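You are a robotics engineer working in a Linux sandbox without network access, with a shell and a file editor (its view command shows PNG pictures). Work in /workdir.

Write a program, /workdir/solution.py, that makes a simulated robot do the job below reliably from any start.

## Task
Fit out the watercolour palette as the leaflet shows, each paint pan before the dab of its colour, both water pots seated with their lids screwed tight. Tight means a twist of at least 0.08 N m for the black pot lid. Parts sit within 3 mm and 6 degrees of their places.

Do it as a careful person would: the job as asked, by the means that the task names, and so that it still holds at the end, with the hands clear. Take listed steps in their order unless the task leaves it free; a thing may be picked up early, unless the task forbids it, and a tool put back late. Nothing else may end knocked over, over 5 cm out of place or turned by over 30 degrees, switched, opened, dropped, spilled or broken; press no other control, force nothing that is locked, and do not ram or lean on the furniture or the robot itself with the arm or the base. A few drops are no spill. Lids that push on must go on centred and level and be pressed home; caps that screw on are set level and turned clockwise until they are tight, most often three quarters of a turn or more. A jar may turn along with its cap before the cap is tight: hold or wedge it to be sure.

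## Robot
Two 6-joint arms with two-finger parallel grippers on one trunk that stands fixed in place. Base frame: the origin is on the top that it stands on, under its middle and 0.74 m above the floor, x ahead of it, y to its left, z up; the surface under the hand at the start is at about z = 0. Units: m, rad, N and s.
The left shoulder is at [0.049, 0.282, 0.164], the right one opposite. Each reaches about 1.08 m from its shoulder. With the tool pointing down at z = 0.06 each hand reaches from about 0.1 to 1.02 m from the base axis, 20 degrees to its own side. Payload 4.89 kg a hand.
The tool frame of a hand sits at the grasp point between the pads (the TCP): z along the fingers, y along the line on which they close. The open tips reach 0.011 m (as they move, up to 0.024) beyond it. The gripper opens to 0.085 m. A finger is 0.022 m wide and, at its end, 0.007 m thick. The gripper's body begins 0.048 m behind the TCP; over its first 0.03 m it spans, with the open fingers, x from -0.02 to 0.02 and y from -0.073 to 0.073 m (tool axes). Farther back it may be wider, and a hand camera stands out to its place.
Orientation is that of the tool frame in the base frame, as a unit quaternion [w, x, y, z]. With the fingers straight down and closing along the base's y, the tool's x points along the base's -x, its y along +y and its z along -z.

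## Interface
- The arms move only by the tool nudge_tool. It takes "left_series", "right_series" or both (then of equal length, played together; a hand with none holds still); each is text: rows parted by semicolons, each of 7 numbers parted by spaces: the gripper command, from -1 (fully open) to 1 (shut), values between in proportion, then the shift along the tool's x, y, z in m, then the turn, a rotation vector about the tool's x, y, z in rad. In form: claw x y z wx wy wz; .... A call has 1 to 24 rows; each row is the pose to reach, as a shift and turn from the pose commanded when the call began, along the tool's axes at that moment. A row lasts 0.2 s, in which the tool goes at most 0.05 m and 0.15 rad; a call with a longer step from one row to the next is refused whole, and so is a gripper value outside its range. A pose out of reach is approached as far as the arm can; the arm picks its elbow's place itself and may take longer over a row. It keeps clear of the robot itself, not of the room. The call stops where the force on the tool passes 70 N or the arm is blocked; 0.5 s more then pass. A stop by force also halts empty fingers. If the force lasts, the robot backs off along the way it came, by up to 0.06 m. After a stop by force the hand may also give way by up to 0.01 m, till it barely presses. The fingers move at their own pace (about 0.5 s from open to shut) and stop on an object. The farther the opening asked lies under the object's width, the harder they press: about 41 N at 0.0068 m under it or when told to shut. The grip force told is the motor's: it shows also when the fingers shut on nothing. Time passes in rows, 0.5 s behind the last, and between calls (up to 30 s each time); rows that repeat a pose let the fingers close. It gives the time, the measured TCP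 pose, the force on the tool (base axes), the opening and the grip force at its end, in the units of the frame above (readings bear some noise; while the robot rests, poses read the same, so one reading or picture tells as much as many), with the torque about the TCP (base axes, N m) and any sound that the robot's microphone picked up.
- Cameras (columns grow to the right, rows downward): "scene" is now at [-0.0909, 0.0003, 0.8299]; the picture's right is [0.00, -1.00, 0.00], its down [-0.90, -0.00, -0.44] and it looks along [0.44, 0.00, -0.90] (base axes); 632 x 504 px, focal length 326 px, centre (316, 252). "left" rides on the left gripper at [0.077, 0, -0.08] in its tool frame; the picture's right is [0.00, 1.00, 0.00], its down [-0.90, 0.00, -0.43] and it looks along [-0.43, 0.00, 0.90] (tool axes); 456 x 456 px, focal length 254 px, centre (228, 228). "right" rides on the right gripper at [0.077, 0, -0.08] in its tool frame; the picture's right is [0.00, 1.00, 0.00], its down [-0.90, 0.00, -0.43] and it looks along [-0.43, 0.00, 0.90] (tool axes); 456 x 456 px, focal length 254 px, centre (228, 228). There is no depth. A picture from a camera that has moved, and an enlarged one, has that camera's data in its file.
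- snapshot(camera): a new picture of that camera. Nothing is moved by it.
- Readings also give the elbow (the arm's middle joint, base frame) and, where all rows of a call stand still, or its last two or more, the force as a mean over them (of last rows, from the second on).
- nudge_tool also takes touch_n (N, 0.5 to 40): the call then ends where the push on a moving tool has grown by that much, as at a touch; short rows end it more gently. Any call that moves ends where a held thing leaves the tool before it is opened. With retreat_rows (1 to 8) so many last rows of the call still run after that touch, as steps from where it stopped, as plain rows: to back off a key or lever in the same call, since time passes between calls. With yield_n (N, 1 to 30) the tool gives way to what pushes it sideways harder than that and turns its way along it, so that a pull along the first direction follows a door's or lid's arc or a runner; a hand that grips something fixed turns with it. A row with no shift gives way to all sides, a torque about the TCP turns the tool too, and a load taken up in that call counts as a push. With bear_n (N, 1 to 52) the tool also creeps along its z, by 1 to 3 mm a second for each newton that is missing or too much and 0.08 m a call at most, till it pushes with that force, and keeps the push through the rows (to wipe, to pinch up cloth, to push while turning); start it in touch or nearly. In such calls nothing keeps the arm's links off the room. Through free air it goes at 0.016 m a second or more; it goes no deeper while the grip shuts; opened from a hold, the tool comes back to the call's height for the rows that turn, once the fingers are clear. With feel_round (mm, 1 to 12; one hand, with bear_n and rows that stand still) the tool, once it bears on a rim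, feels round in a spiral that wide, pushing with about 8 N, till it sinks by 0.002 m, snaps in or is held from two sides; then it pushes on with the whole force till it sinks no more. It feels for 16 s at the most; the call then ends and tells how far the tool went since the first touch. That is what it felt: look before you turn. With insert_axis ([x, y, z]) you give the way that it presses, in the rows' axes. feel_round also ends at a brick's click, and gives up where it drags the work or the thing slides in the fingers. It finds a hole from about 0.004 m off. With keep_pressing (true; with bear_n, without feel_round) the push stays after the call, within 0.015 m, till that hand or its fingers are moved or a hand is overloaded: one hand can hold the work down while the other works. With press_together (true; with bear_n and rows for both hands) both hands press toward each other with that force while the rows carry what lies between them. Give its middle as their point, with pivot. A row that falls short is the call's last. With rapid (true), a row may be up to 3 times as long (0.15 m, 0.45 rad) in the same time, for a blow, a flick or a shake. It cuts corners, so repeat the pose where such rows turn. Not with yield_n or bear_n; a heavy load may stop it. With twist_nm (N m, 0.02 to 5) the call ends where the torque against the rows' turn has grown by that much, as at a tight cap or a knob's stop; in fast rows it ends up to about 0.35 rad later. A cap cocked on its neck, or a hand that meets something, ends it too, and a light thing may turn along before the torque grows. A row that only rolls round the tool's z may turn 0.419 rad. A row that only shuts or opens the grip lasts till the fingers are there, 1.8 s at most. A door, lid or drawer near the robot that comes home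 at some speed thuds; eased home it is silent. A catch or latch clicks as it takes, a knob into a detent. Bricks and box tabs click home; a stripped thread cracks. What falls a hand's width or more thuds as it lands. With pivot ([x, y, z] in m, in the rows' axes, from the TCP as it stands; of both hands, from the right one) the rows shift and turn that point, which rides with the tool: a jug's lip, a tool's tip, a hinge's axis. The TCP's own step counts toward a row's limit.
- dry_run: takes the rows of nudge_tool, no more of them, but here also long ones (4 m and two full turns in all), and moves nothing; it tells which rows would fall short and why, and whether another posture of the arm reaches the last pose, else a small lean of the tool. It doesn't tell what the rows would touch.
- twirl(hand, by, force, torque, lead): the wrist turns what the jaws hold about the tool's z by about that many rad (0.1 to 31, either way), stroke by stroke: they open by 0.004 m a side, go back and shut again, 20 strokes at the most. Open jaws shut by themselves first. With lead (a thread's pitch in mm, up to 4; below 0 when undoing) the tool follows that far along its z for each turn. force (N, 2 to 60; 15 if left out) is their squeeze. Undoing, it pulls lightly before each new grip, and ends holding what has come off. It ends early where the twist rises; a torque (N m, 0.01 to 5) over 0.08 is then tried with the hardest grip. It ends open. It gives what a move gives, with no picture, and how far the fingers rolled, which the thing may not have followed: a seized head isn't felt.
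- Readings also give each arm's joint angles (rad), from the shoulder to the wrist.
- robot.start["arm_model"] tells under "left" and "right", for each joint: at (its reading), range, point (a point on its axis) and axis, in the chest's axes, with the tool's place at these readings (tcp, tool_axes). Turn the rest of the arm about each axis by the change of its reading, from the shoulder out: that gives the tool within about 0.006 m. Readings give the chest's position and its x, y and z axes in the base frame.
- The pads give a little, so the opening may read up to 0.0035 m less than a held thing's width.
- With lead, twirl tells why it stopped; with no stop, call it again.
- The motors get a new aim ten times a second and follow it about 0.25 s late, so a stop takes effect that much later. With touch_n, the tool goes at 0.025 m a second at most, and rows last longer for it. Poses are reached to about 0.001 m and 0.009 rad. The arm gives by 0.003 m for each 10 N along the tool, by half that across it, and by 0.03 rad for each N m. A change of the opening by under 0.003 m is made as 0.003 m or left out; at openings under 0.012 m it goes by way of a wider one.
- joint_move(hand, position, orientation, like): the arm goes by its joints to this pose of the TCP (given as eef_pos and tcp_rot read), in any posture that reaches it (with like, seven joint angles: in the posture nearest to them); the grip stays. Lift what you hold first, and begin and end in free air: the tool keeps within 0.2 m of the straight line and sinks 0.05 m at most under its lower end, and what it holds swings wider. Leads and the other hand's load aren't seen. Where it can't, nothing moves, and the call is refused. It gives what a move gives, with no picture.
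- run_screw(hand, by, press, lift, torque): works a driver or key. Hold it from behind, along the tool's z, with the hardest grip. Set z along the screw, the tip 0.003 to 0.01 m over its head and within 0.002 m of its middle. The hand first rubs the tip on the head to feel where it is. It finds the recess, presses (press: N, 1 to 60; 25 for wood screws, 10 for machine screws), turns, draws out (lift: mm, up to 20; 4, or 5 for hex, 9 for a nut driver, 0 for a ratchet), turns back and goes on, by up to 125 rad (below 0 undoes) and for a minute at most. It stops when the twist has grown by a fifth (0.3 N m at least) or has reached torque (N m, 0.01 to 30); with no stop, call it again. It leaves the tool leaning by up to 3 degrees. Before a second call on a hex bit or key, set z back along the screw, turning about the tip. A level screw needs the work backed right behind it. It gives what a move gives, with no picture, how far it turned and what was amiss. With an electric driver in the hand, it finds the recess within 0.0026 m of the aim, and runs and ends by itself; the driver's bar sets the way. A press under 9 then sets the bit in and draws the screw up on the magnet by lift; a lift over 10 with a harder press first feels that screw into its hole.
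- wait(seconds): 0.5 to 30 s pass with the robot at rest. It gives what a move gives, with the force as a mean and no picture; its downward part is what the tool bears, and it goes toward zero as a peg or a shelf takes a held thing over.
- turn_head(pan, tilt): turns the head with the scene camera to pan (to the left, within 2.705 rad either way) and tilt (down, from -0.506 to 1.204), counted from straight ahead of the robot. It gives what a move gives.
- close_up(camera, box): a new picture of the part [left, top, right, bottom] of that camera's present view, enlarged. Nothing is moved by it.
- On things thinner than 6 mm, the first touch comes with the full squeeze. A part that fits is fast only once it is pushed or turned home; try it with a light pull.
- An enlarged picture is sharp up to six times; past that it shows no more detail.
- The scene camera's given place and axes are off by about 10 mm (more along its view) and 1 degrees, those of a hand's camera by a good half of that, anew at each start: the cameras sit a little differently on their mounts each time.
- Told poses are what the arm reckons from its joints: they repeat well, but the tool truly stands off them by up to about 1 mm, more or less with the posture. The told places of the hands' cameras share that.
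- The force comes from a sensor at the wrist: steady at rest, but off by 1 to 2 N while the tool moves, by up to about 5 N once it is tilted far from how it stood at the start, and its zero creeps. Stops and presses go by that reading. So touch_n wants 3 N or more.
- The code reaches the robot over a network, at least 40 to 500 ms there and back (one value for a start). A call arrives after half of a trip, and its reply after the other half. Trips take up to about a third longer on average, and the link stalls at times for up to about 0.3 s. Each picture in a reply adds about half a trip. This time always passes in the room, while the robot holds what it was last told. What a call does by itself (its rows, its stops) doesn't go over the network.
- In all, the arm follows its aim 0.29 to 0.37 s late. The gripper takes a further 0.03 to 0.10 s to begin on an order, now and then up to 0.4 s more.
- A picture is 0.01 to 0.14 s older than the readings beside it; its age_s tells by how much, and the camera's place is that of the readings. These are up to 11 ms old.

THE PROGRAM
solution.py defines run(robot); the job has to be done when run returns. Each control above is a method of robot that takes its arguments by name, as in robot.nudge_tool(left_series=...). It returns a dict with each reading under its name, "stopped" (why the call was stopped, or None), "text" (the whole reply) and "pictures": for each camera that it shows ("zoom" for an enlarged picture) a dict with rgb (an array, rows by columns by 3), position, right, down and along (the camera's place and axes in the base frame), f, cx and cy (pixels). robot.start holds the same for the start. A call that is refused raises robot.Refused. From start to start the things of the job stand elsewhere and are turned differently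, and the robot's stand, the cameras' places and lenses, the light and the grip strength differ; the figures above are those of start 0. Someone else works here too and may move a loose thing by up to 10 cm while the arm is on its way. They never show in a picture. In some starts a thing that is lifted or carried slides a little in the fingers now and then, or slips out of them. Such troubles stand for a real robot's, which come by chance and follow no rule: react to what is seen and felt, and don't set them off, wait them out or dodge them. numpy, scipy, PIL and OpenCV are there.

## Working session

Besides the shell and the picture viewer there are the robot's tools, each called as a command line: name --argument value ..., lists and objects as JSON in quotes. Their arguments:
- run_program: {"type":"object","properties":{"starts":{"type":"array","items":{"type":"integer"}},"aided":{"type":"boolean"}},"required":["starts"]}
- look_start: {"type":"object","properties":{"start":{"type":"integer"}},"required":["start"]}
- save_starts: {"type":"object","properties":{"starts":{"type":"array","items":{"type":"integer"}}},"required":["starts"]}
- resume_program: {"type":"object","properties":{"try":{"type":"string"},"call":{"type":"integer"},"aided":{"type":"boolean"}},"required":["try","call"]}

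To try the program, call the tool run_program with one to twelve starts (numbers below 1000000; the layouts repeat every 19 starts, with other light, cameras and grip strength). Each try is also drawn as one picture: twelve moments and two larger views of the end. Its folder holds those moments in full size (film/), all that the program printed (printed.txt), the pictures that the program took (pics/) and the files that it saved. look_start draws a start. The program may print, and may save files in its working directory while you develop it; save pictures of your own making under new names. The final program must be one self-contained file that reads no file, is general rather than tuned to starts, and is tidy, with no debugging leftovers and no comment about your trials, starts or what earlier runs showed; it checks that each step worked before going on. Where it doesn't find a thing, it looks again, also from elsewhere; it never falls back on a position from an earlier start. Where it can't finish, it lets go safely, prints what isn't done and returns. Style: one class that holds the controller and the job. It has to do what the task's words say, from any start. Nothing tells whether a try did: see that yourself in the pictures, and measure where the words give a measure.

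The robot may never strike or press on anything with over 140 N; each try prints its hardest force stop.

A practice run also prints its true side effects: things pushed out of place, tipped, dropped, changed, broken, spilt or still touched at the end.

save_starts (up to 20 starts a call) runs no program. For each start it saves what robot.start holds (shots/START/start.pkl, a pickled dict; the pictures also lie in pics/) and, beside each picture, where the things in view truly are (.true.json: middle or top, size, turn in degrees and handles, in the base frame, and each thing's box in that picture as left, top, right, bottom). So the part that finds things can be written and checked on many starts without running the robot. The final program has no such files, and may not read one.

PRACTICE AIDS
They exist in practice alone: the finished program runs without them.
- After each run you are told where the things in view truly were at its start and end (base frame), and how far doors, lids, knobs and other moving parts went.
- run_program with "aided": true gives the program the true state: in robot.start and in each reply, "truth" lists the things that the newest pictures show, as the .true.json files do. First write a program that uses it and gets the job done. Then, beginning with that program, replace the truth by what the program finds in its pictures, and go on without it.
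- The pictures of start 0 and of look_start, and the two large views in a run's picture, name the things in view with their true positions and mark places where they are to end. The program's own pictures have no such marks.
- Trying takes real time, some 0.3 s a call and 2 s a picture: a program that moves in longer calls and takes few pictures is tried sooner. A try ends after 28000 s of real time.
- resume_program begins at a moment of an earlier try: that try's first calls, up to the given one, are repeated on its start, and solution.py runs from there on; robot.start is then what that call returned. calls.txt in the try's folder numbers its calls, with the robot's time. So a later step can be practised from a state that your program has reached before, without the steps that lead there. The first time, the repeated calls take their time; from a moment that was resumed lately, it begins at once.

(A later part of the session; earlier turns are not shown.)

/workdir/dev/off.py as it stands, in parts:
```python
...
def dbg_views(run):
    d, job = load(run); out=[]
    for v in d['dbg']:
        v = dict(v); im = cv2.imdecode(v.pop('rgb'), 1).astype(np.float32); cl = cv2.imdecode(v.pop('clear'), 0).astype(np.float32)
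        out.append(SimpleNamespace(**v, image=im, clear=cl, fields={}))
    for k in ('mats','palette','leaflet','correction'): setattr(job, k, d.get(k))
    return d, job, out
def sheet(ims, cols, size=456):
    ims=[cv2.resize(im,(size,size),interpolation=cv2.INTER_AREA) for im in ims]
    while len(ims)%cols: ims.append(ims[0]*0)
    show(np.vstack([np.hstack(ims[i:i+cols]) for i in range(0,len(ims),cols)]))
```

```bash
cd /workdir; cat src/60_handle.py src/70_job.py
```

```text
    # ----------------------------------------------------------------- handling

    @staticmethod
    def straight(start, end, step):
        """Rows along a short straight way."""
        turning = turn_vector(end[:3, :3] @ start[:3, :3].T)
        count = int(max(np.linalg.norm((end - start)[:3, 3]) / step, np.linalg.norm(turning) / 0.12)) + 1
        shares = np.arange(1, count + 1) / count
        return [frame(start[:3, 3] + share * (end - start)[:3, 3], turn(share * turning) @ start[:3, :3]) for share in shares]

    @staticmethod
    def upward(tool):
        """The steepest way up that keeps between the fingers what is between them."""
        return unit(Z - tool[:3, 1] * tool[2, 1])

    def rise(self, hand):
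        start = self.aim[hand]
        clear = shifted(start, 0.012 * self.upward(start))
        self.play(hand, self.straight(start, clear, 0.007) + self.straight(clear, shifted(start, HOVER * self.upward(start)), 0.018))

    def descend(self, hand, goal, up):
        """Goes over a pose and down to it, or to a touch. Returns how far short of the pose it ended."""
        above = shifted(goal, max((self.aim[hand] - goal)[:3, 3] @ up, 0) * up)
        self.play(hand, self.straight(self.aim[hand], above, 0.02) + self.straight(above, goal, 0.005), touch_n=5)
        return (self.measured(hand) - goal)[:3, 3] @ up

    def set_fingers(self, hand, opening):
        self.play(hand, [self.aim[hand]] * 2, max(opening, 0))

    def holds(self, hand, width):
        return width - 0.004 < self.reading[f"{hand}_gripper_width"] < width + 0.002

    def close_view(self, hand, kind, pose, margin):
        """An enlarged picture of a part and a margin around it."""
        return self.photo(hand, carry(pose, grid([-1, 1], [-1, 1], [-1, 1]) * (SIZE[kind] / 2 + margin)))

    def look_again(self, hand, part):
        """Checks from close by that a part is about where it was, and notes where exactly."""
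        self.settle(hand)
        kind, reach = part.kind, 0.012
        views, model = [self.hide_fingers(self.close_view(hand, kind, part.pose, reach))], self.showing(kind, part.pose)
        yaws = [0] if kind in ("lid", "dish") and part.pose[2, 2] > 0.99 else span(0.3, 0.1)
        guesses = [frame(part.pose[:3, 3], turn(yaw * Z) @ part.pose[:3, :3]) for yaw in yaws]
        guesses = self.search(model[::2], guesses, grid(span(reach, 0.0015), span(reach, 0.0015), [0]), views, 0.001)
        in_pocket = kind in POCKETED and self.over_palette(part.pose[:3, 3])
        leeway = [0.005, 0.005, 0.002, 0.15, 0.15, 0.2] if in_pocket else [0.005, 0.005, 0.0005, 0.015, 0.015, 0.2]
        guesses = [part.pose] + guesses[:2]
        if kind == "lid" and abs(part.pose[2, 2]) > 0.7:
            guesses += [guess @ TURNED_OVER for guess in guesses]
        if in_pocket and kind == "pan":
            guesses += [shifted(part.pose, 0.002 * Z) @ frame(NONE, turn(0.26 * axis)) for axis in (X, -X, Y, -Y)]
        poses = [self.fit(model, pose, views, (0.002, 0.002, 0.0015, 0.001, 0.0006), leeway) for pose in guesses]
        best = max((self.judged(kind, pose, views) for pose in poses), key=lambda sighting: sighting.evidence)
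        if best.agreement < (0.85 if in_pocket and kind == "pan" else 0.6) or best.evidence < 0.08:
            return False
        if kind == "pan" and best.pose[2, 2] > 0.7 and not part.tints + best.tints:
            return False
        part.pose = self.aligned(kind, best.pose, part.pose)
        part.tints += best.tints
        return True

    def pick(self, part, move, slot):
        """Takes a part for a slot as planned. Returns whether the hand holds it; if not, what is known of it is brought up to date."""
        hand, planned, known = move.hand, part.pose @ move.grip, bool(part.tints)
        if not self.go(hand, shifted(planned, HOVER * self.upward(planned)), move.width + GRIP_PLAY):
            self.failures.append((hand, planned))
            return False
        if not self.look_again(hand, part) and part.doubts < 2:
            part.doubts += 1
            self.survey_about(part)
            return False
        tool = part.pose @ move.grip
        if np.any(np.greater(gap(tool, planned), (0.004, 0.1))) or bool(part.tints) != known or self.part_for(slot) is not part:
            return False
        if not self.in_reach(hand, [tool], move.width + GRIP_PLAY):
            self.failures.append((hand, tool))
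            return False
        if self.descend(hand, tool, self.upward(tool)) < 0.003:
            self.set_fingers(hand, move.width - SQUEEZE)
            if self.holds(hand, move.width):
                self.load = SimpleNamespace(hand=hand, part=part, grip=move.grip, width=move.width, setbacks=0)
                self.rise(hand)
                return self.still_held()
            self.set_fingers(hand, move.width + GRIP_PLAY)
        self.rise(hand)
        self.failures.append((hand, tool))
        self.phantoms.append(part.pose)
        self.forget(part)
        self.survey_about(part)
        return False

    def still_held(self):
        """Whether the hand still holds its load. If it has slipped out, looks where it went."""
        load = self.load
        if self.holds(load.hand, load.width):
            return True
        self.settle(load.hand)
        if self.reading[f"{load.hand}_gripper_width"] > max(load.width - SQUEEZE, 0) + 0.003:
            self.let_go()
        else:
            load.part.pose, self.load = self.aim[load.hand] @ inverse(load.grip), None
            self.forget(load.part)
            self.survey_about(load.part)
        return False

    def look_in_hand(self):
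        """Measures how the held part sits between the fingers. Returns whether it could.

        One view tells little about distance, so a slide along the fingers is believed sooner than one across them.
        """
        load, kind = self.load, self.load.part.kind
        view = self.close_view(load.hand, kind, self.aim[load.hand] @ inverse(load.grip), 0.01)
        view.opening = load.width + 0.004
        views, model, axes = [self.hide_fingers(view)], self.models[kind], view.tool[:3, :3]
        expected = view.tool @ inverse(load.grip)
        pitched = [frame(expected[:3, 3], turn(pitch * axes[:, 1]) @ expected[:3, :3]) for pitch in span(0.48, 0.06)]
        poses, scores = [], []
        for sideways, handicap in ((0, 0), (0.01, 0.12)):
            shifts = grid(span(sideways, 0.001), [0], span(0.01, 0.001)) @ axes.T
            leeway = [0.0001 + 0.3 * sideways, 0.001, 0.002, 0.015, 0.08, 0.015]
            for guess in [expected] + self.search(model[::2], pitched, shifts, views, 0.0007)[:2]:
                poses.append(self.fit(model, guess, views, (0.0015, 0.001, 0.0006, 0.0004), leeway, axes))
                scores.append(self.agreement(model, poses[-1], views, 0.0004) - handicap + 0.04 * (guess is expected))
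        if max(scores) < 0.4:
            return False
        load.grip = inverse(self.aligned(kind, poses[np.argmax(scores)], expected)) @ view.tool
        return True

    def look_at_palette(self, hand):
        """Measures the palette's pose from where the hand stands. Returns whether it was about where it was thought."""
        view, parts = self.hide_fingers(self.photo(hand)), self.parts
        if self.load:
            parts = self.others(self.load.part) + [SimpleNamespace(kind=self.load.part.kind, pose=view.tool @ inverse(self.load.grip))]
        return self.follow_palette(hand, self.without([view], parts))

    def push_down(self, hand, **options):
        self.play(hand, [self.aim[hand]] * 5, bear_n=SEATING_PUSH, insert_axis=(-self.aim[hand][2, :3]).tolist(), **options)
        self.settle(hand)

    def press_in(self, hand, tool, rim):
        """Lowers the load to where it bears, and feels for its pocket if that is on the rim. Returns whether it got down to the pose."""
        if self.descend(hand, shifted(tool, 0.013 * Z), Z) > 0.003:
            return False
        self.settle(hand)
        self.descend(hand, shifted(tool, -0.003 * Z), Z)
        if rim:
            self.push_down(hand)
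            if (self.measured(hand) - tool)[2, 3] > rim:
                self.push_down(hand, feel_round=3)
        return (self.measured(hand) - tool)[2, 3] < (max(rim, 0.0025) if rim else REST_FLOOR / 2)

    def release(self):
        """Opens the fingers and takes the hand up. Returns the pose that the part was let go in."""
        hand, pose = self.load.hand, self.measured(self.load.hand) @ inverse(self.load.grip)
        self.load = None
        self.set_fingers(hand, self.reading[f"{hand}_gripper_width"] + GRIP_PLAY)
        self.rise(hand)
        return pose

    def put(self, move):
        """Brings the load to the goal of a move and checks how it sits. After a setback it is still held."""
        load, part, palette = self.load, self.load.part, self.palette
        hand, bottom = load.hand, carry(move.goal, self.outline(part.kind))[:, 2].min()
        there = self.go(hand, shifted(move.goal @ load.grip, max(TALLEST_PART + 0.008 - bottom, 0.022) * Z))
        if not self.still_held():
            return
        load.setbacks += 1
        if not there:
            self.failures.append((hand, move.goal @ load.grip))
            return
        self.settle(hand)
        before = load.grip
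        self.look_in_hand()
        if move.slot and not self.look_at_palette(hand):
            return
        if np.any(np.greater(gap(load.grip, before), (0.005, 0.12))) and load.setbacks < 3:
            return
        goal = self.palette @ inverse(palette) @ move.goal if move.slot else move.goal
        seated = self.press_in(hand, goal @ load.grip, move.slot and RIM_HEIGHT.get(part.kind))
        if not self.still_held():
            return
        if move.slot and not seated:
            self.rise(hand)
            return
        goal = shifted(goal, (self.release() - goal)[:3, 3] * (1, 1, 0))
        part.pose, part.doubts = goal if move.slot else self.come_to_rest(part.kind, goal), 0
        if not self.look_again(hand, part):
            self.forget(part)
            self.survey_about(part)
        elif move.slot:
            self.look_at_palette(hand)

    def let_go(self):
        """Sets the load down gently, at a free spot if the hand can get there."""
        hand, part = self.load.hand, self.load.part
        for spot in self.free_spots(part, self.aim[hand][:3, 3]):
            if self.go(hand, frame(spot + 0.11 * Z, self.aim[hand][:3, :3])):
                break
        self.descend(hand, shifted(self.aim[hand], -self.aim[hand][2, 3] * Z), Z)
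        self.failures.append((hand, self.aim[hand]))
        part.pose = self.release()
        self.forget(part)
        self.survey_about(part)

    # ----------------------------------------------------------------- the lids

    def plan_stroke(self, lid, slot):
        """A hand and the tool pose from which it can best turn a lid through one stroke, or None."""
        around, width = self.surroundings(self.others(lid, slot.base.part)), SIZE["lid"][0]
        position = np.r_[lid.pose[:2, 3], self.landing_of(slot)[2, 3] - GRIP_DEPTHS["lid"][0] + self.tip_length(width)]
        angles = np.arange(0, STROKE + LAST_STEP * LAST_STEPS + 0.2, 0.2)
        for hand in sorted(SIDE, key=self.parked.get):
            starts = [frame(position, turn(yaw * Z) @ DOWN) for yaw in np.radians(range(0, 360, 20))]
            strokes = [np.array([self.rolled(start, angle) for angle in angles]) for start in starts]
            costs = [self.hardship(hand, stroke, width, around).sum() for stroke in strokes]
            for best in np.argsort(costs)[:6]:
                if np.isfinite(costs[best]) and self.go(hand, shifted(starts[best], HOVER * Z), width + GRIP_PLAY):
                    if self.in_reach(hand, strokes[best], width):
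                        return hand, starts[best]
        return None

    @staticmethod
    def rolled(tool, angle):
        return tool @ frame(NONE, turn(angle * Z))

    def tighten(self, hand, zero):
        """Turns on in small steps while the twist rises. Returns whether it rose far enough."""
        for step in range(LAST_STEPS):
            self.play(hand, [self.rolled(self.aim[hand], LAST_STEP)] * 2)
            twist = self.reading[f"{hand}_ft_torque"][2] - zero
            if twist > TIGHT_TWIST:
                return True
            if step > 2 and twist < 0.035:
                break
        return False

    def screw(self, lid, slot):
        """Screws down a lid that rests on its pot. Returns whether it is down and tight; if not, it is left loose."""
        found = self.plan_stroke(lid, slot)
        if not found:
            return False
        (hand, start), width = found, SIZE["lid"][0]
        self.settle(hand)
        first, tight = start[2, 3], False
        for _ in range(int(1.6 * THREAD_TRAVEL / THREAD_PITCH * 2 * np.pi / STROKE) + 1):
            if self.descend(hand, start, Z) > 0.003:
                break
            zero = self.reading[f"{hand}_ft_torque"][2]
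            self.set_fingers(hand, width - SQUEEZE)
            if not self.holds(hand, width):
                break
            level = self.measured(hand)[2, 3]
            rows = [self.rolled(self.aim[hand], angle) for angle in np.arange(1, STROKE / STROKE_ROW + 1) * STROKE_ROW]
            stopped = self.play(hand, rows, bear_n=4, twist_nm=0.05)
            self.aim[hand] = self.measured(hand)
            if stopped or self.reading[f"{hand}_ft_torque"][2] - zero > 0.05:
                tight = self.tighten(hand, zero)
            start = shifted(start, (self.measured(hand)[2, 3] - level) * Z)
            if tight:
                break
            self.set_fingers(hand, width + GRIP_PLAY)
            self.play(hand, self.straight(self.measured(hand), shifted(start, 0.001 * Z), 0.01))
            self.settle(hand)
        done = tight and first - start[2, 3] > THREAD_TRAVEL - 0.002
        if not done and (tight or first - start[2, 3] > 0.001):
            self.unscrew(hand)
        self.set_fingers(hand, width + GRIP_PLAY)
        self.rise(hand)
        return done

    def unscrew(self, hand):
        turns = THREAD_TRAVEL / THREAD_PITCH + 0.2
        self.reading.update(self.robot.twirl(hand=hand, by=-2 * np.pi * turns, force=20, lead=-1000 * THREAD_PITCH))
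        self.aim[hand] = self.measured(hand)

    # ------------------------------------------------------------------ the job

    @staticmethod
    def mismatch(part, slot):
        """How unlike a pan's paint and a dab are.

        Hue counts more than brightness, which sheen changes. The measure levels off, so that one misread colour displaces no others.
        """
        if not part.tints:
            return 1
        paint, dab = (tint / max(tint.max(), 1) for tint in (np.median(part.tints, axis=0), np.median(slot.tints, axis=0)))
        return np.log1p(np.sum((paint - dab - 0.67 * np.mean(paint - dab)) ** 2) / 0.02)

    def part_for(self, slot):
        """The loose part that belongs in a slot, or first of all a pan whose paint has yet to be seen."""
        loose = [part for part in self.parts if part.kind == slot.kind and part.colour == slot.colour and not self.slot_of(part)]
        if slot.kind != "pan" or not loose:
            return min(loose, key=lambda part: gap(part.pose, self.place_of(slot))[0], default=None)
        unseen = [part for part in loose if not part.tints]
        if unseen and slot is self.slots[0] and slot.tries < MOST_TRIES - 5:
            return unseen[0]
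        empty = [other for other in self.slots if other.kind == "pan" and not other.part]
        costs = [[self.mismatch(part, other) for part in loose] for other in empty]
        return next((loose[column] for row, column in zip(*linear_sum_assignment(costs)) if empty[row] is slot), None)

    def advance(self, slot):
        """Takes the next step toward filling a slot."""
        if slot.kind in self.missing():
            self.search_table(slot.kind)
        part = self.load.part if self.load else self.part_for(slot)
        if part is None:
            slot.tries = MOST_TRIES
            return
        if not self.load and self.near(part.kind, part.pose, self.landing_of(slot), 1.5 if part.kind == "lid" else 1):
            if not slot.loose or self.screw(part, slot):
                part.pose = self.aligned(part.kind, self.place_of(slot), part.pose)
                slot.part, slot.loose, self.failures = part, False, []
                return
        move = self.plan(part, slot)
        if move and (self.load or self.pick(part, move, slot)):
            self.put(move)
        elif not move and self.load:
            self.let_go()
        elif not move:
            self.failures = []
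            slot.tries += 2
            self.survey_about(part)

    def next_slot(self):
        """The first slot in the leaflet's order that is still to be filled."""
        return next((slot for slot in self.slots
                     if not slot.part and slot.tries < MOST_TRIES and (not slot.base or slot.base.part)), None)

    def fill_slots(self):
        """Works through the empty slots, with a limited number of tries for each."""
        self.stock = dict(STOCK)
        for slot in self.slots:
            slot.tries = 0
        while slot := self.next_slot():
            slot.tries += 1
            self.advance(slot)
            if self.load and (slot.tries >= MOST_TRIES or self.load.setbacks >= MOST_SETBACKS):
                self.let_go()

    def work(self):
        if not any(self.find_furnishings(pan, tilt) for pan, tilt in ((0, 1.1), (0.15, 1.0), (-0.15, 1.2))):
            self.slots = []
            return
        self.survey_mat("right", ("pot", "lid", "dish", "brush"))
        self.survey_mat("left", ("pan",))
        for _ in range(ROUNDS):
            self.fill_slots()
            self.survey(self.palette[:3, 3], 0.18)
            if all(slot.part for slot in self.slots):
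                return

    def finish(self):
        """Takes the hands clear and tells how far the job got."""
        if self.load:
            self.let_go()
        if not self.slots:
            print("Not done: the palette was not found.")
            return
        for hand in SIDE:
            if not self.parked[hand] and not self.park(hand):
                self.rise(hand)
        undone = [slot.name for slot in self.slots if not slot.part]
        print(f"Not done: {', '.join(undone)}." if undone else "The palette is fitted out.")


def run(robot):
    job = PaletteJob(robot)
    try:
        job.work()
    except robot.Refused as refusal:
        print(f"The robot refused a call: {refusal}")
    finally:
        job.finish()
```

```bash
cd /workdir; cp keep/sol_a.py solution.py; cat dev/rec.py dev/x2.py dev/off.py dev/v.py; ls runs | tail -12; ls runs/031_start165 | head; 
```

```text
# ---- dev recorder
import pickle as _pickle, time as _time
_CAP = 1700
class _Rec:
    def __init__(s, robot):
        s._r = robot; s.start = robot.start; s.Refused = robot.Refused; s.log = []; s.views = []
    def __getattr__(s, name):
        def call(**kw):
            if len(s.log) > _CAP: raise RuntimeError('dev cap on calls')
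            try:
                r = getattr(s._r, name)(**kw)
            except s.Refused as e:
                s.log.append((name, kw, 'REFUSED ' + str(e))); print('DBG refused', name, e); raise
            q = dict(r)
            if 'pictures' in q: q['pictures'] = {k: {a: b for a, b in v.items() if a != 'rgb'} for k, v in q['pictures'].items()}
            s.log.append((name, kw, q))
            return r
        return call
    def save(s, **extra):
        _pickle.dump(dict(start=s.start, log=s.log, dbg=s.views, **extra), open('rec.pkl', 'wb'))


# ---- dev instrumentation
import functools as _ft, traceback as _tb
np.set_printoptions(suppress=True, precision=2, linewidth=220)
_S = SimpleNamespace(views=[], sup=[], depth=0, cpu=_time.process_time())
def _log(job, text):
    print(f"{job.reading['t']:5.0f} #{len(job.robot.log)} {' ' * _S.depth}{text}", file=_S.file, flush=True)
def _keep(job, tag, items):
    for view in _S.views:
        im = np.clip(view.image, 0, 255).astype(np.uint8)
        job.robot.views.append(dict(tag=tag, call=view.call, items=items, rgb=cv2.imencode('.png', im)[1], clear=cv2.imencode('.png', view.clear.astype(np.uint8))[1],
                                    **{k: v for k, v in vars(view).items() if k not in ('image', 'fields', 'clear', 'call')}))
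    _S.views = []
def _wrap(name):
    def deco(f):
        orig = getattr(PaletteJob, name)
        setattr(PaletteJob, name, lambda self, *a, **k: f(self, _ft.partial(orig, self), *a, **k))
    return deco
def _d(a, b, axes=np.eye(3)):
    return f"d{(a - b)[:3, 3] @ axes * 1000} r{np.degrees(turn_vector(a[:3, :3] @ b[:3, :3].T) @ axes).round(1)}"
def _p(part):
    return f"{part.kind}@{(part.pose[:3, 3] * 1000).round().astype(int)} tilt {np.degrees(angle_between(part.pose[:3, 2], Z)):.0f}"
@_wrap('photo')
def _(job, f, *a, **k):
    v = f(*a, **k); v.call = len(job.robot.log); _S.views.append(v); return v
@_wrap('support')
def _(job, f, *a, **k):
    s = f(*a, **k); _S.sup.append((s.sum() / max(len(s), 25), len(s))); return s
@_wrap('find_palette')
def _(job, f, v):
    r = f(v); _log(job, f"find_palette {r[1]:.2f}"); return r
@_wrap('calibrate')
def _(job, f, hand):
    r = f(hand); _log(job, f"calibrate {hand} {len(r)}"); _keep(job, 'cal', [('palette', job.palette)]); return r
@_wrap('take_stock')
def _(job, f, views, middle, radius, kinds):
    before = list(job.parts); t = _time.process_time(); f(views, middle, radius, kinds)
    new = [p for p in job.parts if all(p is not q for q in before)]; gone = [q for q in before if all(p is not q for p in job.parts)]
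    _log(job, f"STOCK {middle} r{radius:.2f} views {len(views)} cpu {_time.process_time() - t:.0f} gone {[_p(p) for p in gone]} new {len(new)} " +
         str([f'{_p(p)} ag {p.agreement:.2f} ev {p.evidence:.2f}' for p in new if len(new) < 5 or p.agreement < 0.8 or p.pose[2, 2] < 0.97]) + f" missing {job.missing()}")
    _keep(job, 'stock', [(p.kind, p.pose) for p in job.parts])
@_wrap('confirm')
def _(job, f, part, views):
    _S.sup = []; p0 = part.pose; slot = job.slot_of(part); f(part, views)
    if _S.sup and (_S.sup[-1][0] < 0.75 or gap(p0, part.pose)[0] > 0.002): _log(job, f"confirm {_p(part)} {slot and slot.name} ag {_S.sup[-1][0]:.2f} n {_S.sup[-1][1]} {_d(part.pose, p0)}")
@_wrap('fill_slots')
def _(job, f):
    f(); _log(job, f"ROUND tries {[s.tries for s in job.slots]}"); print('tries', [s.tries for s in job.slots])
@_wrap('plan')
def _(job, f, part, slot):
    t = _time.process_time(); m = f(part, slot)
    lean = lambda T: np.degrees(angle_between(-T[:3, 2], Z))
    _log(job, f"PLAN {slot.name} try {slot.tries} {_p(part)} " + (f"{m.hand} cost {m.cost:.2f} w {m.width} lean {lean(part.pose @ m.grip):.0f}/{lean(m.goal @ m.grip):.0f} " + ('' if m.slot else f'STAGE {m.goal[:3, 3]} tilt {np.degrees(angle_between(m.goal[:3, 2], Z)):.0f}') if m else 'NONE') + (f" cpu {_time.process_time() - t:.1f}" if _time.process_time() - t > 1 else ''))
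    return m
@_wrap('look_again')
def _(job, f, hand, part):
    _S.sup = []; p0 = part.pose; r = f(hand, part)
    _log(job, f"  again {'' if r else 'FAILED '}ag {max(s[0] for s in _S.sup):.2f} {_d(part.pose, p0)}"); _keep(job, 'again', [(part.kind, part.pose)]); return r
@_wrap('look_in_hand')
def _(job, f):
    _S.sup = []; g0 = job.load.grip; r = f()
    _log(job, f"  held {'' if r else 'FAILED '}ag {np.array([s[0] for s in _S.sup])} {_d(inverse(job.load.grip), inverse(g0))}")
    _keep(job, 'held', [(job.load.part.kind, _S.views[-1].tool @ inverse(job.load.grip))]); return r
@_wrap('follow_palette')
def _(job, f, hand, views):
    _S.sup = []; p0 = job.palette; r = f(hand, views)
    _log(job, f"  palette {'' if r else 'FAILED '}ag {np.array([q[0] for q in _S.sup[1:3]])} n {_S.sup[0][1]} {_d(job.palette, p0)}")
    if len(views) == 1: _keep(job, 'palette', [('pockets', job.palette)])
    return r
@_wrap('press_in')
def _(job, f, hand, tool, *a):
    f0 = np.array(job.reading[hand + '_force']); n = len(job.robot.log); r = f(hand, tool, *a)
    _log(job, f"  press {'' if r else 'FAILED '}{_d(job.measured(hand), tool)} F {np.array(job.reading[hand + '_force']) - f0} calls {len(job.robot.log) - n}"); return r
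@_wrap('play')
def _(job, f, hand, poses, opening=None, **k):
    p0 = job.measured(hand); t0 = job.reading['t']; r = f(hand, poses, opening, **k)
    if 'insert_axis' in k: _log(job, f"  {'FEEL' if 'feel_round' in k else 'push'} {job.reading['t'] - t0:.1f}s {_d(job.measured(hand), p0)} " + str([l for l in job.reading['text'].split(chr(10)) if 'first touch' in l]))
    if r and 'as much as was asked' not in r and 'it sank' not in r and 'torque grew' not in r: _log(job, f"  STOP {r[:150]}")
    extra = [l for l in job.reading['text'].split('\n') if 'sound' in l or 'heard' in l]
    if extra: _log(job, f"  SOUND {extra}")
    return r
@_wrap('go')
def _(job, f, hand, goal, *a):
    r = f(hand, goal, *a)
    if not r: _log(job, f"  go FAILED {hand} {goal[:3, 3]} {goal[:3, 2]}")
    return r
@_wrap('pick')
def _(job, f, *a):
    r = f(*a)
    if not r: _log(job, f"  pick FAILED")
    return r
@_wrap('holds')
def _(job, f, hand, width):
    r = f(hand, width)
    if not r: _log(job, f"  holds FAILED {width} {job.reading[hand + '_gripper_width']} at {job.measured(hand)[:3, 3] * 1000}")
    return r
@_wrap('tighten')
def _(job, f, hand, zero):
    n = len(job.robot.log); r = f(hand, zero)
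    _log(job, f"  tighten {r} zero {zero} {[q[hand + '_ft_torque'][2] for _, _, q in job.robot.log[n - 1:]]}"); return r
@_wrap('screw')
def _(job, f, lid, slot):
    n = len(job.robot.log); r = f(lid, slot)
    _log(job, f"  screw {'' if r else 'FAILED '}" + str([(round(q['right_eef_pos'][2] * 1000, 1), q['right_force'], q['right_ft_torque'][2]) for _, kw, q in job.robot.log[n:] if 'bear_n' in kw])); return r

def run(robot):
    rec = _Rec(robot)
    if len(rec.start.get('pictures', {})) < 3:
        rec.start = dict(robot.wait(seconds=0.5)); rec.start['pictures'] = {c: robot.snapshot(camera=c)['pictures'][c] for c in ('left', 'right', 'scene')}
    job = PaletteJob(rec); _S.file = open('log.txt', 'w')
    try:
        job.work()
        job.finish()
    except Exception:
        print(_tb.format_exc())
    finally:
        print('cpu', round(_time.process_time() - _S.cpu))
        rec.save(mats=job.mats, palette=job.palette, leaflet=job.leaflet, correction=job.correction, slots=job.slots, parts=job.parts, cradles=job.cradles)
"""offline helpers: build the class from src, load recorded runs"""
import glob, json, pickle, os, sys, time
import numpy as np, cv2
from PIL import Image
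np.set_printoptions(suppress=True, precision=4, linewidth=200)
_src = ''.join(open(f).read() for f in sorted(glob.glob('/workdir/src/*.py')))
open('/tmp/sol_off.py','w').write(_src)
exec(compile(_src, '/tmp/sol_off.py', 'exec'), globals())
class Fake:
    class Refused(Exception): pass
    def __init__(s, start): s.start = start
def load(run):
    d = pickle.load(open(f'{run}/rec.pkl','rb'))
    job = PaletteJob(Fake(d['start']))
    return d, job
def pic(path):
    j = json.load(open(path.replace('.png','.json')))
    j['rgb'] = np.array(Image.open(path).convert('RGB'))
    return j
def draw(job, view, items, scale=1):
    im = np.clip(view.image,0,255).astype(np.uint8).copy()
    if scale != 1: im = cv2.resize(im, None, fx=scale, fy=scale, interpolation=cv2.INTER_CUBIC)
    for model, pose, col in items:
        e, px, al = job.edges_in_sight(view, posed(model, pose))
        for p in px: cv2.circle(im, tuple(((p+0.5)*scale-0.5).round().astype(int).tolist()), 1, col, -1)
    return im
def show(im, path='/tmp/v.png'):
    Image.fromarray(im).save(path)
RUNS = {s: (glob.glob(f'/workdir/runs/010_start{s}') or glob.glob(f'/workdir/runs/009_start{s}') or glob.glob(f'/workdir/runs/008_start{s}'))[0] for s in range(19)}
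def truth_of(d):
    out = []
    for r in [d['start']] + [r for _,_,r in d['log'] if isinstance(r, dict)]:
        for t in r.get('truth', []):
            if ('board' in t['name'] or 'leaflet' in t['name']): continue
            if not any(o['name']==t['name'] and np.linalg.norm(np.subtract(o['centre'], t['centre']))<0.01 for o in out): out.append(t)
    return out
def survey(s):
    d, job = load(RUNS[s])
    job.palette, job.mats, job.leaflet, job.correction = d['palette'], d['mats'], d['leaflet'], d['correction']
    views = {}
    for hand in SIDE:
        views[hand] = []
        for v in d['views'][hand]:
            v = dict(v); im = cv2.imdecode(v.pop('rgb'), 1).astype(np.float32)
            n = im.shape[0]//2
            def jj(a, b, ax):
                g = np.median((a.take(-3, ax)+1)/(b.take(2, ax)+1)); m=(1+g)/2
                return np.concatenate([a/m, b*g/m], ax).astype(np.float32)
            im = jj(jj(im[:n,:n], im[:n,n:], 1), jj(im[n:,:n], im[n:,n:], 1), 0)
            view = SimpleNamespace(**v, image=im, fields={}, clear=np.ones(im.shape[:2], np.float32))
            views[hand].append(job.hide_fingers(view))
    return job, views, truth_of(d)
def dbg_views(run):
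    d, job = load(run); out=[]
    for v in d['dbg']:
        v = dict(v); im = cv2.imdecode(v.pop('rgb'), 1).astype(np.float32); cl = cv2.imdecode(v.pop('clear'), 0).astype(np.float32)
        out.append(SimpleNamespace(**v, image=im, clear=cl, fields={}))
    for k in ('mats','palette','leaflet','correction'): setattr(job, k, d.get(k))
    return d, job, out
def sheet(ims, cols, size=456):
    ims=[cv2.resize(im,(size,size),interpolation=cv2.INTER_AREA) for im in ims]
    while len(ims)%cols: ims.append(ims[0]*0)
    show(np.vstack([np.hstack(ims[i:i+cols]) for i in range(0,len(ims),cols)]))
# usage: v.py run cols size [call numbers or tags]
exec(open('/workdir/dev/off.py').read())
d, job, vs = dbg_views(sys.argv[1]); sel=sys.argv[4:]
ims=[]
for v in vs:
    if not sel or str(v.call) in sel or v.tag in sel:
        im = draw(job, v, [(job.models[k][::2], p, (0,255,0)) for k,p in v.items or []])
        im[(v.clear<0.5)&((np.indices(v.clear.shape).sum(0)%8)==0)] = (255,0,255)
        cv2.putText(im, f'{v.call} {v.tag}', (5,20), 0, 0.7, (255,255,0), 2); ims.append(im)
sheet(ims, int(sys.argv[2]), int(sys.argv[3]))
030_start158
030_start159
030_start160
030_start161
031_start162
031_start163
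031_start164
031_start165
031_start166
031_start167
031_start168
031_start169
calls.txt
film
film.png
log.txt
pics
printed.txt
rec.pkl
solution.py
```

```bash
cd /workdir; grep -n "INJECT" runs/031_*/log.txt; echo; awk '/INJECT lid/{f=1} f' runs/031_start165/log.txt | cut -c1-220 | head -90
```

```text
runs/031_start162/log.txt:189:  908 #691 INJECT dish at [ 305.   -203.26   91.37] row 4
runs/031_start163/log.txt:122:  642 #423 INJECT pot at [ 463.05 -144.94  110.  ] row 5
runs/031_start163/log.txt:124:  647 #426 INJECT pot at [454.4   50.25 110.33] row 4
runs/031_start163/log.txt:171:  968 #641 INJECT lid at [ 334.55 -136.01   90.81] row 5
runs/031_start163/log.txt:216: 1356 #867 INJECT brush at [ 228.44 -118.26   88.44] row 6
runs/031_start163/log.txt:270: 2083 #1207 INJECT brush at [ 349.44 -217.52   90.16] row 5
runs/031_start164/log.txt:53:  363 #230 INJECT pan at [321.87 267.47  98.5 ] row 6
runs/031_start164/log.txt:184: 1159 #716 INJECT brush at [270.04  28.71  88.44] row 9
runs/031_start164/log.txt:194: 1204 #754 INJECT brush at [304.49 223.94  96.6 ] row 6
runs/031_start164/log.txt:227: 1372 #875 INJECT dish at [246.37 -59.78  91.33] row 14
runs/031_start165/log.txt:65:  341 #271 INJECT pan at [234.05 439.39  91.21] row 2
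runs/031_start165/log.txt:72:  375 #306 INJECT pan at [252.3  431.65  81.14] row 3
runs/031_start165/log.txt:137:  649 #522 INJECT pot at [ 428.17 -181.21   88.07] row 3
runs/031_start165/log.txt:160:  739 #601 INJECT lid at [302.41  24.    88.54] row 5
runs/031_start165/log.txt:218: 1141 #955 INJECT brush at [ 235.89 -327.96   90.86] row 2
runs/031_start166/log.txt:147:  696 #510 INJECT lid at [ 203.42 -131.27   89.71] row 4
runs/031_start166/log.txt:154:  737 #543 INJECT lid at [ 279.54 -209.25   85.89] row 5
runs/031_start167/log.txt:61:  291 #260 INJECT pan at [296.43 364.5   85.67] row 2
runs/031_start168/log.txt:126:  666 #444 INJECT pot at [317.38 -86.94  88.78] row 4
runs/031_start168/log.txt:161:  961 #610 INJECT brush at [ 216.24 -201.21   88.44] row 2
runs/031_start168/log.txt:168: 1030 #644 INJECT brush at [ 200.41 -216.22   99.66] row 1
runs/031_start169/log.txt:118:  572 #418 INJECT pot at [438.79  75.13  89.12] row 10

  739 #601 INJECT lid at [302.41  24.    88.54] row 5
  743 #603   go FAILED right [0.31 0.09 0.09] [ 0.  0. -1.]
  743 #603   holds FAILED 0.037 0.0245 at [308.5  94.3  90.9]
  762 #628   palette ag [0.88 0.89] n 571 d[1.14 1.61 0.  ] r[0.  0.  0.2]
  762 #628 STOCK [0.31 0.09 0.01] r0.13 views 3 cpu 7 gone [] new 0 [] missing {'lid': np.int64(1)}
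  783 #650   palette ag [0.86 0.86] n 1163 d[-0.11  0.01  0.  ] r[0.  0.  0.1]
  783 #650 confirm pan@[306 -46  23] tilt 0 paint pan 4 ag 0.52 n 271 d[0. 0. 0.] r[0. 0. 0.]
  783 #650 STOCK [0.31 0.09 0.01] r0.20 views 3 cpu 8 gone [] new 0 [] missing {'lid': np.int64(1)}
  805 #672 STOCK [0.35 0.29 0.01] r0.22 views 3 cpu 7 gone [] new 0 [] missing {'lid': np.int64(1)}
  829 #695 STOCK [ 0.33 -0.34  0.01] r0.22 views 3 cpu 7 gone [] new 0 [] missing {'lid': np.int64(1)}
  854 #718   palette ag [0.9 0.9] n 1488 d[-1.29 -1.43  0.  ] r[ 0.   0.  -0.3]
  854 #718 confirm pan@[305 -47  23] tilt 0 paint pan 4 ag 0.50 n 311 d[0. 0. 0.] r[0. 0. 0.]
  854 #718 STOCK [ 0.38 -0.02  0.01] r0.20 views 3 cpu 9 gone [] new 0 [] missing {'lid': np.int64(1)}
  879 #741   palette ag [] n 0 d[0. 0. 0.] r[0. 0. 0.]
  879 #741 STOCK [0.22 0.5  0.01] r0.20 views 3 cpu 8 gone [] new 0 [] missing {'lid': np.int64(1)}
  900 #762   palette ag [0.91 0.91] n 367 d[1.3  1.95 0.  ] r[0.  0.  0.1]
  900 #762 STOCK [0.22 0.2  0.01] r0.20 views 3 cpu 7 gone [] new 0 [] missing {'lid': np.int64(1)}
  924 #785   palette ag [0.9 0.9] n 875 d[-0.91 -2.38  0.  ] r[ 0.   0.  -0.1]
  924 #785 confirm pan@[305 -48  23] tilt 0 paint pan 4 ag 0.47 n 279 d[0. 0. 0.] r[0. 0. 0.]
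  924 #785 STOCK [ 0.22 -0.2   0.01] r0.20 views 3 cpu 6 gone [] new 0 [] missing {'lid': np.int64(1)}
  939 #799   go FAILED right [ 0.3  -0.59  0.3 ] [-0.21  0.28 -0.94]
  943 #806   palette ag [] n 0 d[0. 0. 0.] r[0. 0. 0.]
  943 #806 STOCK [ 0.22 -0.5   0.01] r0.20 views 3 cpu 6 gone [] new 0 [] missing {'lid': np.int64(1)}
  955 #815   go FAILED left [0.66 0.49 0.28] [-0.52  0.04 -0.85]
  959 #822   go FAILED left [0.64 0.39 0.29] [-0.46  0.33 -0.82]
  959 #822   go FAILED left [0.64 0.58 0.29] [-0.47 -0.26 -0.84]
  963 #829   palette ag [] n 0 d[0. 0. 0.] r[0. 0. 0.]
  963 #829 STOCK [0.48 0.5  0.01] r0.20 views 3 cpu 4 gone [] new 0 [] missing {'lid': np.int64(1)}
  971 #836   go FAILED left [0.66 0.19 0.28] [-0.52  0.04 -0.85]
  976 #843   go FAILED left [0.64 0.09 0.29] [-0.46  0.33 -0.82]
  976 #843   go FAILED left [0.64 0.28 0.29] [-0.47 -0.26 -0.84]
  980 #850   palette ag [0.91 0.91] n 495 d[1.4  2.29 0.  ] r[0.  0.  0.3]
  980 #850 STOCK [0.48 0.2  0.01] r0.20 views 3 cpu 7 gone [] new 0 [] missing {'lid': np.int64(1)}
  995 #859   go FAILED right [ 0.66 -0.19  0.28] [-0.52 -0.04 -0.85]
  999 #866   go FAILED right [ 0.64 -0.09  0.29] [-0.46 -0.33 -0.82]
  999 #866   go FAILED right [ 0.64 -0.28  0.29] [-0.47  0.26 -0.84]
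 1003 #873   palette ag [0.93 0.93] n 506 d[-1.53 -1.67  0.  ] r[ 0.   0.  -0.2]
 1003 #873 STOCK [ 0.48 -0.2   0.01] r0.20 views 3 cpu 6 gone [] new 0 [] missing {'lid': np.int64(1)}
 1015 #880   go FAILED right [ 0.66 -0.49  0.28] [-0.52 -0.04 -0.85]
 1015 #880   go FAILED right [ 0.56 -0.59  0.3 ] [-0.21  0.28 -0.94]
 1015 #880   go FAILED right [ 0.64 -0.39  0.29] [-0.46 -0.33 -0.82]
 1015 #880   go FAILED right [ 0.64 -0.58  0.29] [-0.47  0.26 -0.84]
 1019 #887   go FAILED right [ 0.71 -0.5   0.28] [-0.65  0.   -0.76]
 1019 #887   go FAILED right [ 0.54 -0.5   0.3 ] [-0.17  0.   -0.99]
 1019 #887   palette ag [] n 0 d[0. 0. 0.] r[0. 0. 0.]
 1019 #887 STOCK [ 0.48 -0.5   0.01] r0.20 views 2 cpu 2 gone [] new 0 [] missing {'lid': np.int64(1)}
 1019 #887 PLAN lid of water pot 1 try 2 lid@[ 208 -228   17] tilt 2 right cost 0.56 w 0.037 lean 8/10 
 1026 #891   again ag 0.97 d[-0.05  0.19 -0.1 ] r[ 0.6  0.9 -0. ]
 1037 #899   held ag [0.87 0.86 0.86 0.93 0.6  0.93] d[-0.   -0.51  1.12] r[-0.3  2.5 -0.1]
 1037 #900   palette ag [0.85 0.85] n 202 d[-0.17 -0.87  0.  ] r[ 0.   0.  -0.1]
 1044 #904   push 1.8s d[ 0.2  0.3 -0.2] r[-0.1 -0.1  0. ] []
 1045 #905   press d[ 0.33  0.09 -0.35] r[ 0.  -0.  -0.1] F [ 0.1 -1.5  5.7] calls 5
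 1050 #910   again ag 0.94 d[-0.46 -0.28 -0.23] r[-0.5  0.2  0. ]
 1050 #911   palette ag [0.78 0.78] n 240 d[ 0.14 -0.09  0.  ] r[ 0.  0. -0.]
 1127 #944   tighten True zero 0.02 [-0.08, 0.01, 0.09, 0.11, 0.12, 0.1, 0.13, 0.15, 0.16]
 1130 #946   screw [(67.7, [1.3, 3.0, 3.0], 0.03), (67.3, [0.3, 2.5, 3.7], 0.03), (65.6, [0.6, 2.8, 3.6], 0.03), (64.1, [0.0, -0.1, 1.4], -0.08)]
 1130 #946 PLAN red brush try 1 brush@[ 216 -333   23] tilt 1 right cost 0.13 w 0.012 lean 14/14 
 1135 #950   again ag 0.98 d[-0.57 -0.38 -0.36] r[ 0.3  0.  -0.1]
 1141 #955 INJECT brush at [ 235.89 -327.96   90.86] row 2
 1145 #957   go FAILED right [ 0.42 -0.09  0.08] [ 0.25 -0.01 -0.97]
 1145 #957   holds FAILED 0.012 0.0 at [ 253.3 -306.2   91.1]
 1158 #979   palette ag [0.94 0.94] n 336 d[0.32 0.16 0.  ] r[0.  0.  0.1]
 1158 #979 STOCK [ 0.25 -0.31  0.01] r0.19 views 3 cpu 5 gone [] new 1 ['brush@[ 242 -330   15] tilt 1 ag 0.97 ev 0.40'] missing {}
 1158 #979 PLAN red brush try 2 brush@[ 242 -330   15] tilt 1 NONE
 1176 #1000   palette ag [0.96 0.96] n 222 d[0.11 0.19 0.  ] r[ 0.  0. -0.]
 1176 #1000 STOCK [ 0.24 -0.33  0.01] r0.19 views 3 cpu 1 gone [] new 0 [] missing {}
 1176 #1000 PLAN red brush try 5 brush@[ 242 -330   15] tilt 0 NONE
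 1176 #1000   go FAILED right [ 0.18 -0.34  0.31] [ 0.24  0.03 -0.97]
 1190 #1022   palette ag [0.96 0.96] n 219 d[-0.55 -0.32  0.  ] r[0.  0.  0.1]
 1190 #1022 STOCK [ 0.24 -0.33  0.01] r0.19 views 3 cpu 1 gone [] new 0 [] missing {}
 1190 #1022 PLAN red brush try 8 brush@[ 242 -330   15] tilt 0 NONE
 1190 #1022   go FAILED right [ 0.21 -0.41  0.31] [ 0.12  0.27 -0.95]
 1198 #1036   go FAILED right [ 0.15 -0.3   0.32] [ 0.31 -0.09 -0.95]
 1203 #1044   palette ag [0.98 0.98] n 234 d[0.43 0.14 0.  ] r[ 0.   0.  -0.1]
 1203 #1044 STOCK [ 0.24 -0.33  0.01] r0.19 views 3 cpu 1 gone [] new 0 [] missing {}
 1203 #1044 PLAN red brush try 11 brush@[ 242 -330   16] tilt 0 NONE
 1209 #1051   go FAILED right [ 0.19 -0.3   0.31] [ 0.2  -0.08 -0.98]
 1213 #1058   go FAILED right [ 0.17 -0.41  0.32] [ 0.25  0.23 -0.94]
 1216 #1065   palette ag [0.97 0.97] n 275 d[ 0.05 -0.13  0.  ] r[0. 0. 0.]
 1216 #1065 STOCK [ 0.24 -0.33  0.01] r0.19 views 3 cpu 1 gone [] new 0 [] missing {}
 1216 #1065 PLAN red brush try 14 brush@[ 242 -330   17] tilt 0 NONE
 1216 #1065   go FAILED right [ 0.37 -0.43  0.28] [-0.38  0.31 -0.87]
 1216 #1065   go FAILED right [ 0.2  -0.38  0.31] [ 0.17  0.17 -0.97]
 1221 #1072   go FAILED right [ 0.25 -0.47  0.3 ] [-0.    0.43 -0.9 ]
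 1224 #1079   go FAILED right [ 0.37 -0.51  0.29] [-0.36  0.51 -0.78]
 1224 #1079   go FAILED right [ 0.14 -0.39  0.33] [ 0.33  0.18 -0.93]
 1228 #1086   palette ag [0.98 0.98] n 241 d[-0.16  0.14  0.  ] r[ 0.  0. -0.]
 1228 #1086 STOCK [ 0.24 -0.33  0.01] r0.19 views 3 cpu 1 gone [] new 0 [] missing {}
 1228 #1086 PLAN red brush try 17 brush@[ 242 -330   16] tilt 0 NONE
 1242 #1107   palette ag [0.8 0.8] n 235 d[0.22 0.07 0.  ] r[ 0.  0. -0.]
```

```bash
cd /workdir; export OMP_NUM_THREADS=1 OPENBLAS_NUM_THREADS=1; python - <<'E'
exec(open('/workdir/dev/off.py').read())
d, job, vs = dbg_views('runs/031_start165')
print([(v.call, v.tag) for v in vs if 600<v.call<1000])
sel=[v for v in vs if 700<v.call<=718][:2]+[v for v in vs if 955<v.call<=979][:2]
ims=[np.clip(v.image,0,255).astype(np.uint8) for v in sel]
sheet(ims,2,760)
E
```

```text
[(614, 'stock'), (621, 'stock'), (628, 'stock'), (636, 'stock'), (643, 'stock'), (650, 'stock'), (657, 'stock'), (664, 'stock'), (672, 'stock'), (681, 'stock'), (688, 'stock'), (695, 'stock'), (703, 'stock'), (711, 'stock'), (718, 'stock'), (727, 'stock'), (734, 'stock'), (741, 'stock'), (748, 'stock'), (755, 'stock'), (762, 'stock'), (771, 'stock'), (778, 'stock'), (785, 'stock'), (792, 'stock'), (799, 'stock'), (806, 'stock'), (815, 'stock'), (822, 'stock'), (829, 'stock'), (836, 'stock'), (843, 'stock'), (850, 'stock'), (859, 'stock'), (866, 'stock'), (873, 'stock'), (880, 'stock'), (887, 'stock'), (891, 'again'), (899, 'held'), (900, 'palette'), (910, 'again'), (911, 'palette'), (950, 'again'), (965, 'stock'), (972, 'stock'), (979, 'stock'), (986, 'stock'), (993, 'stock')]
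```

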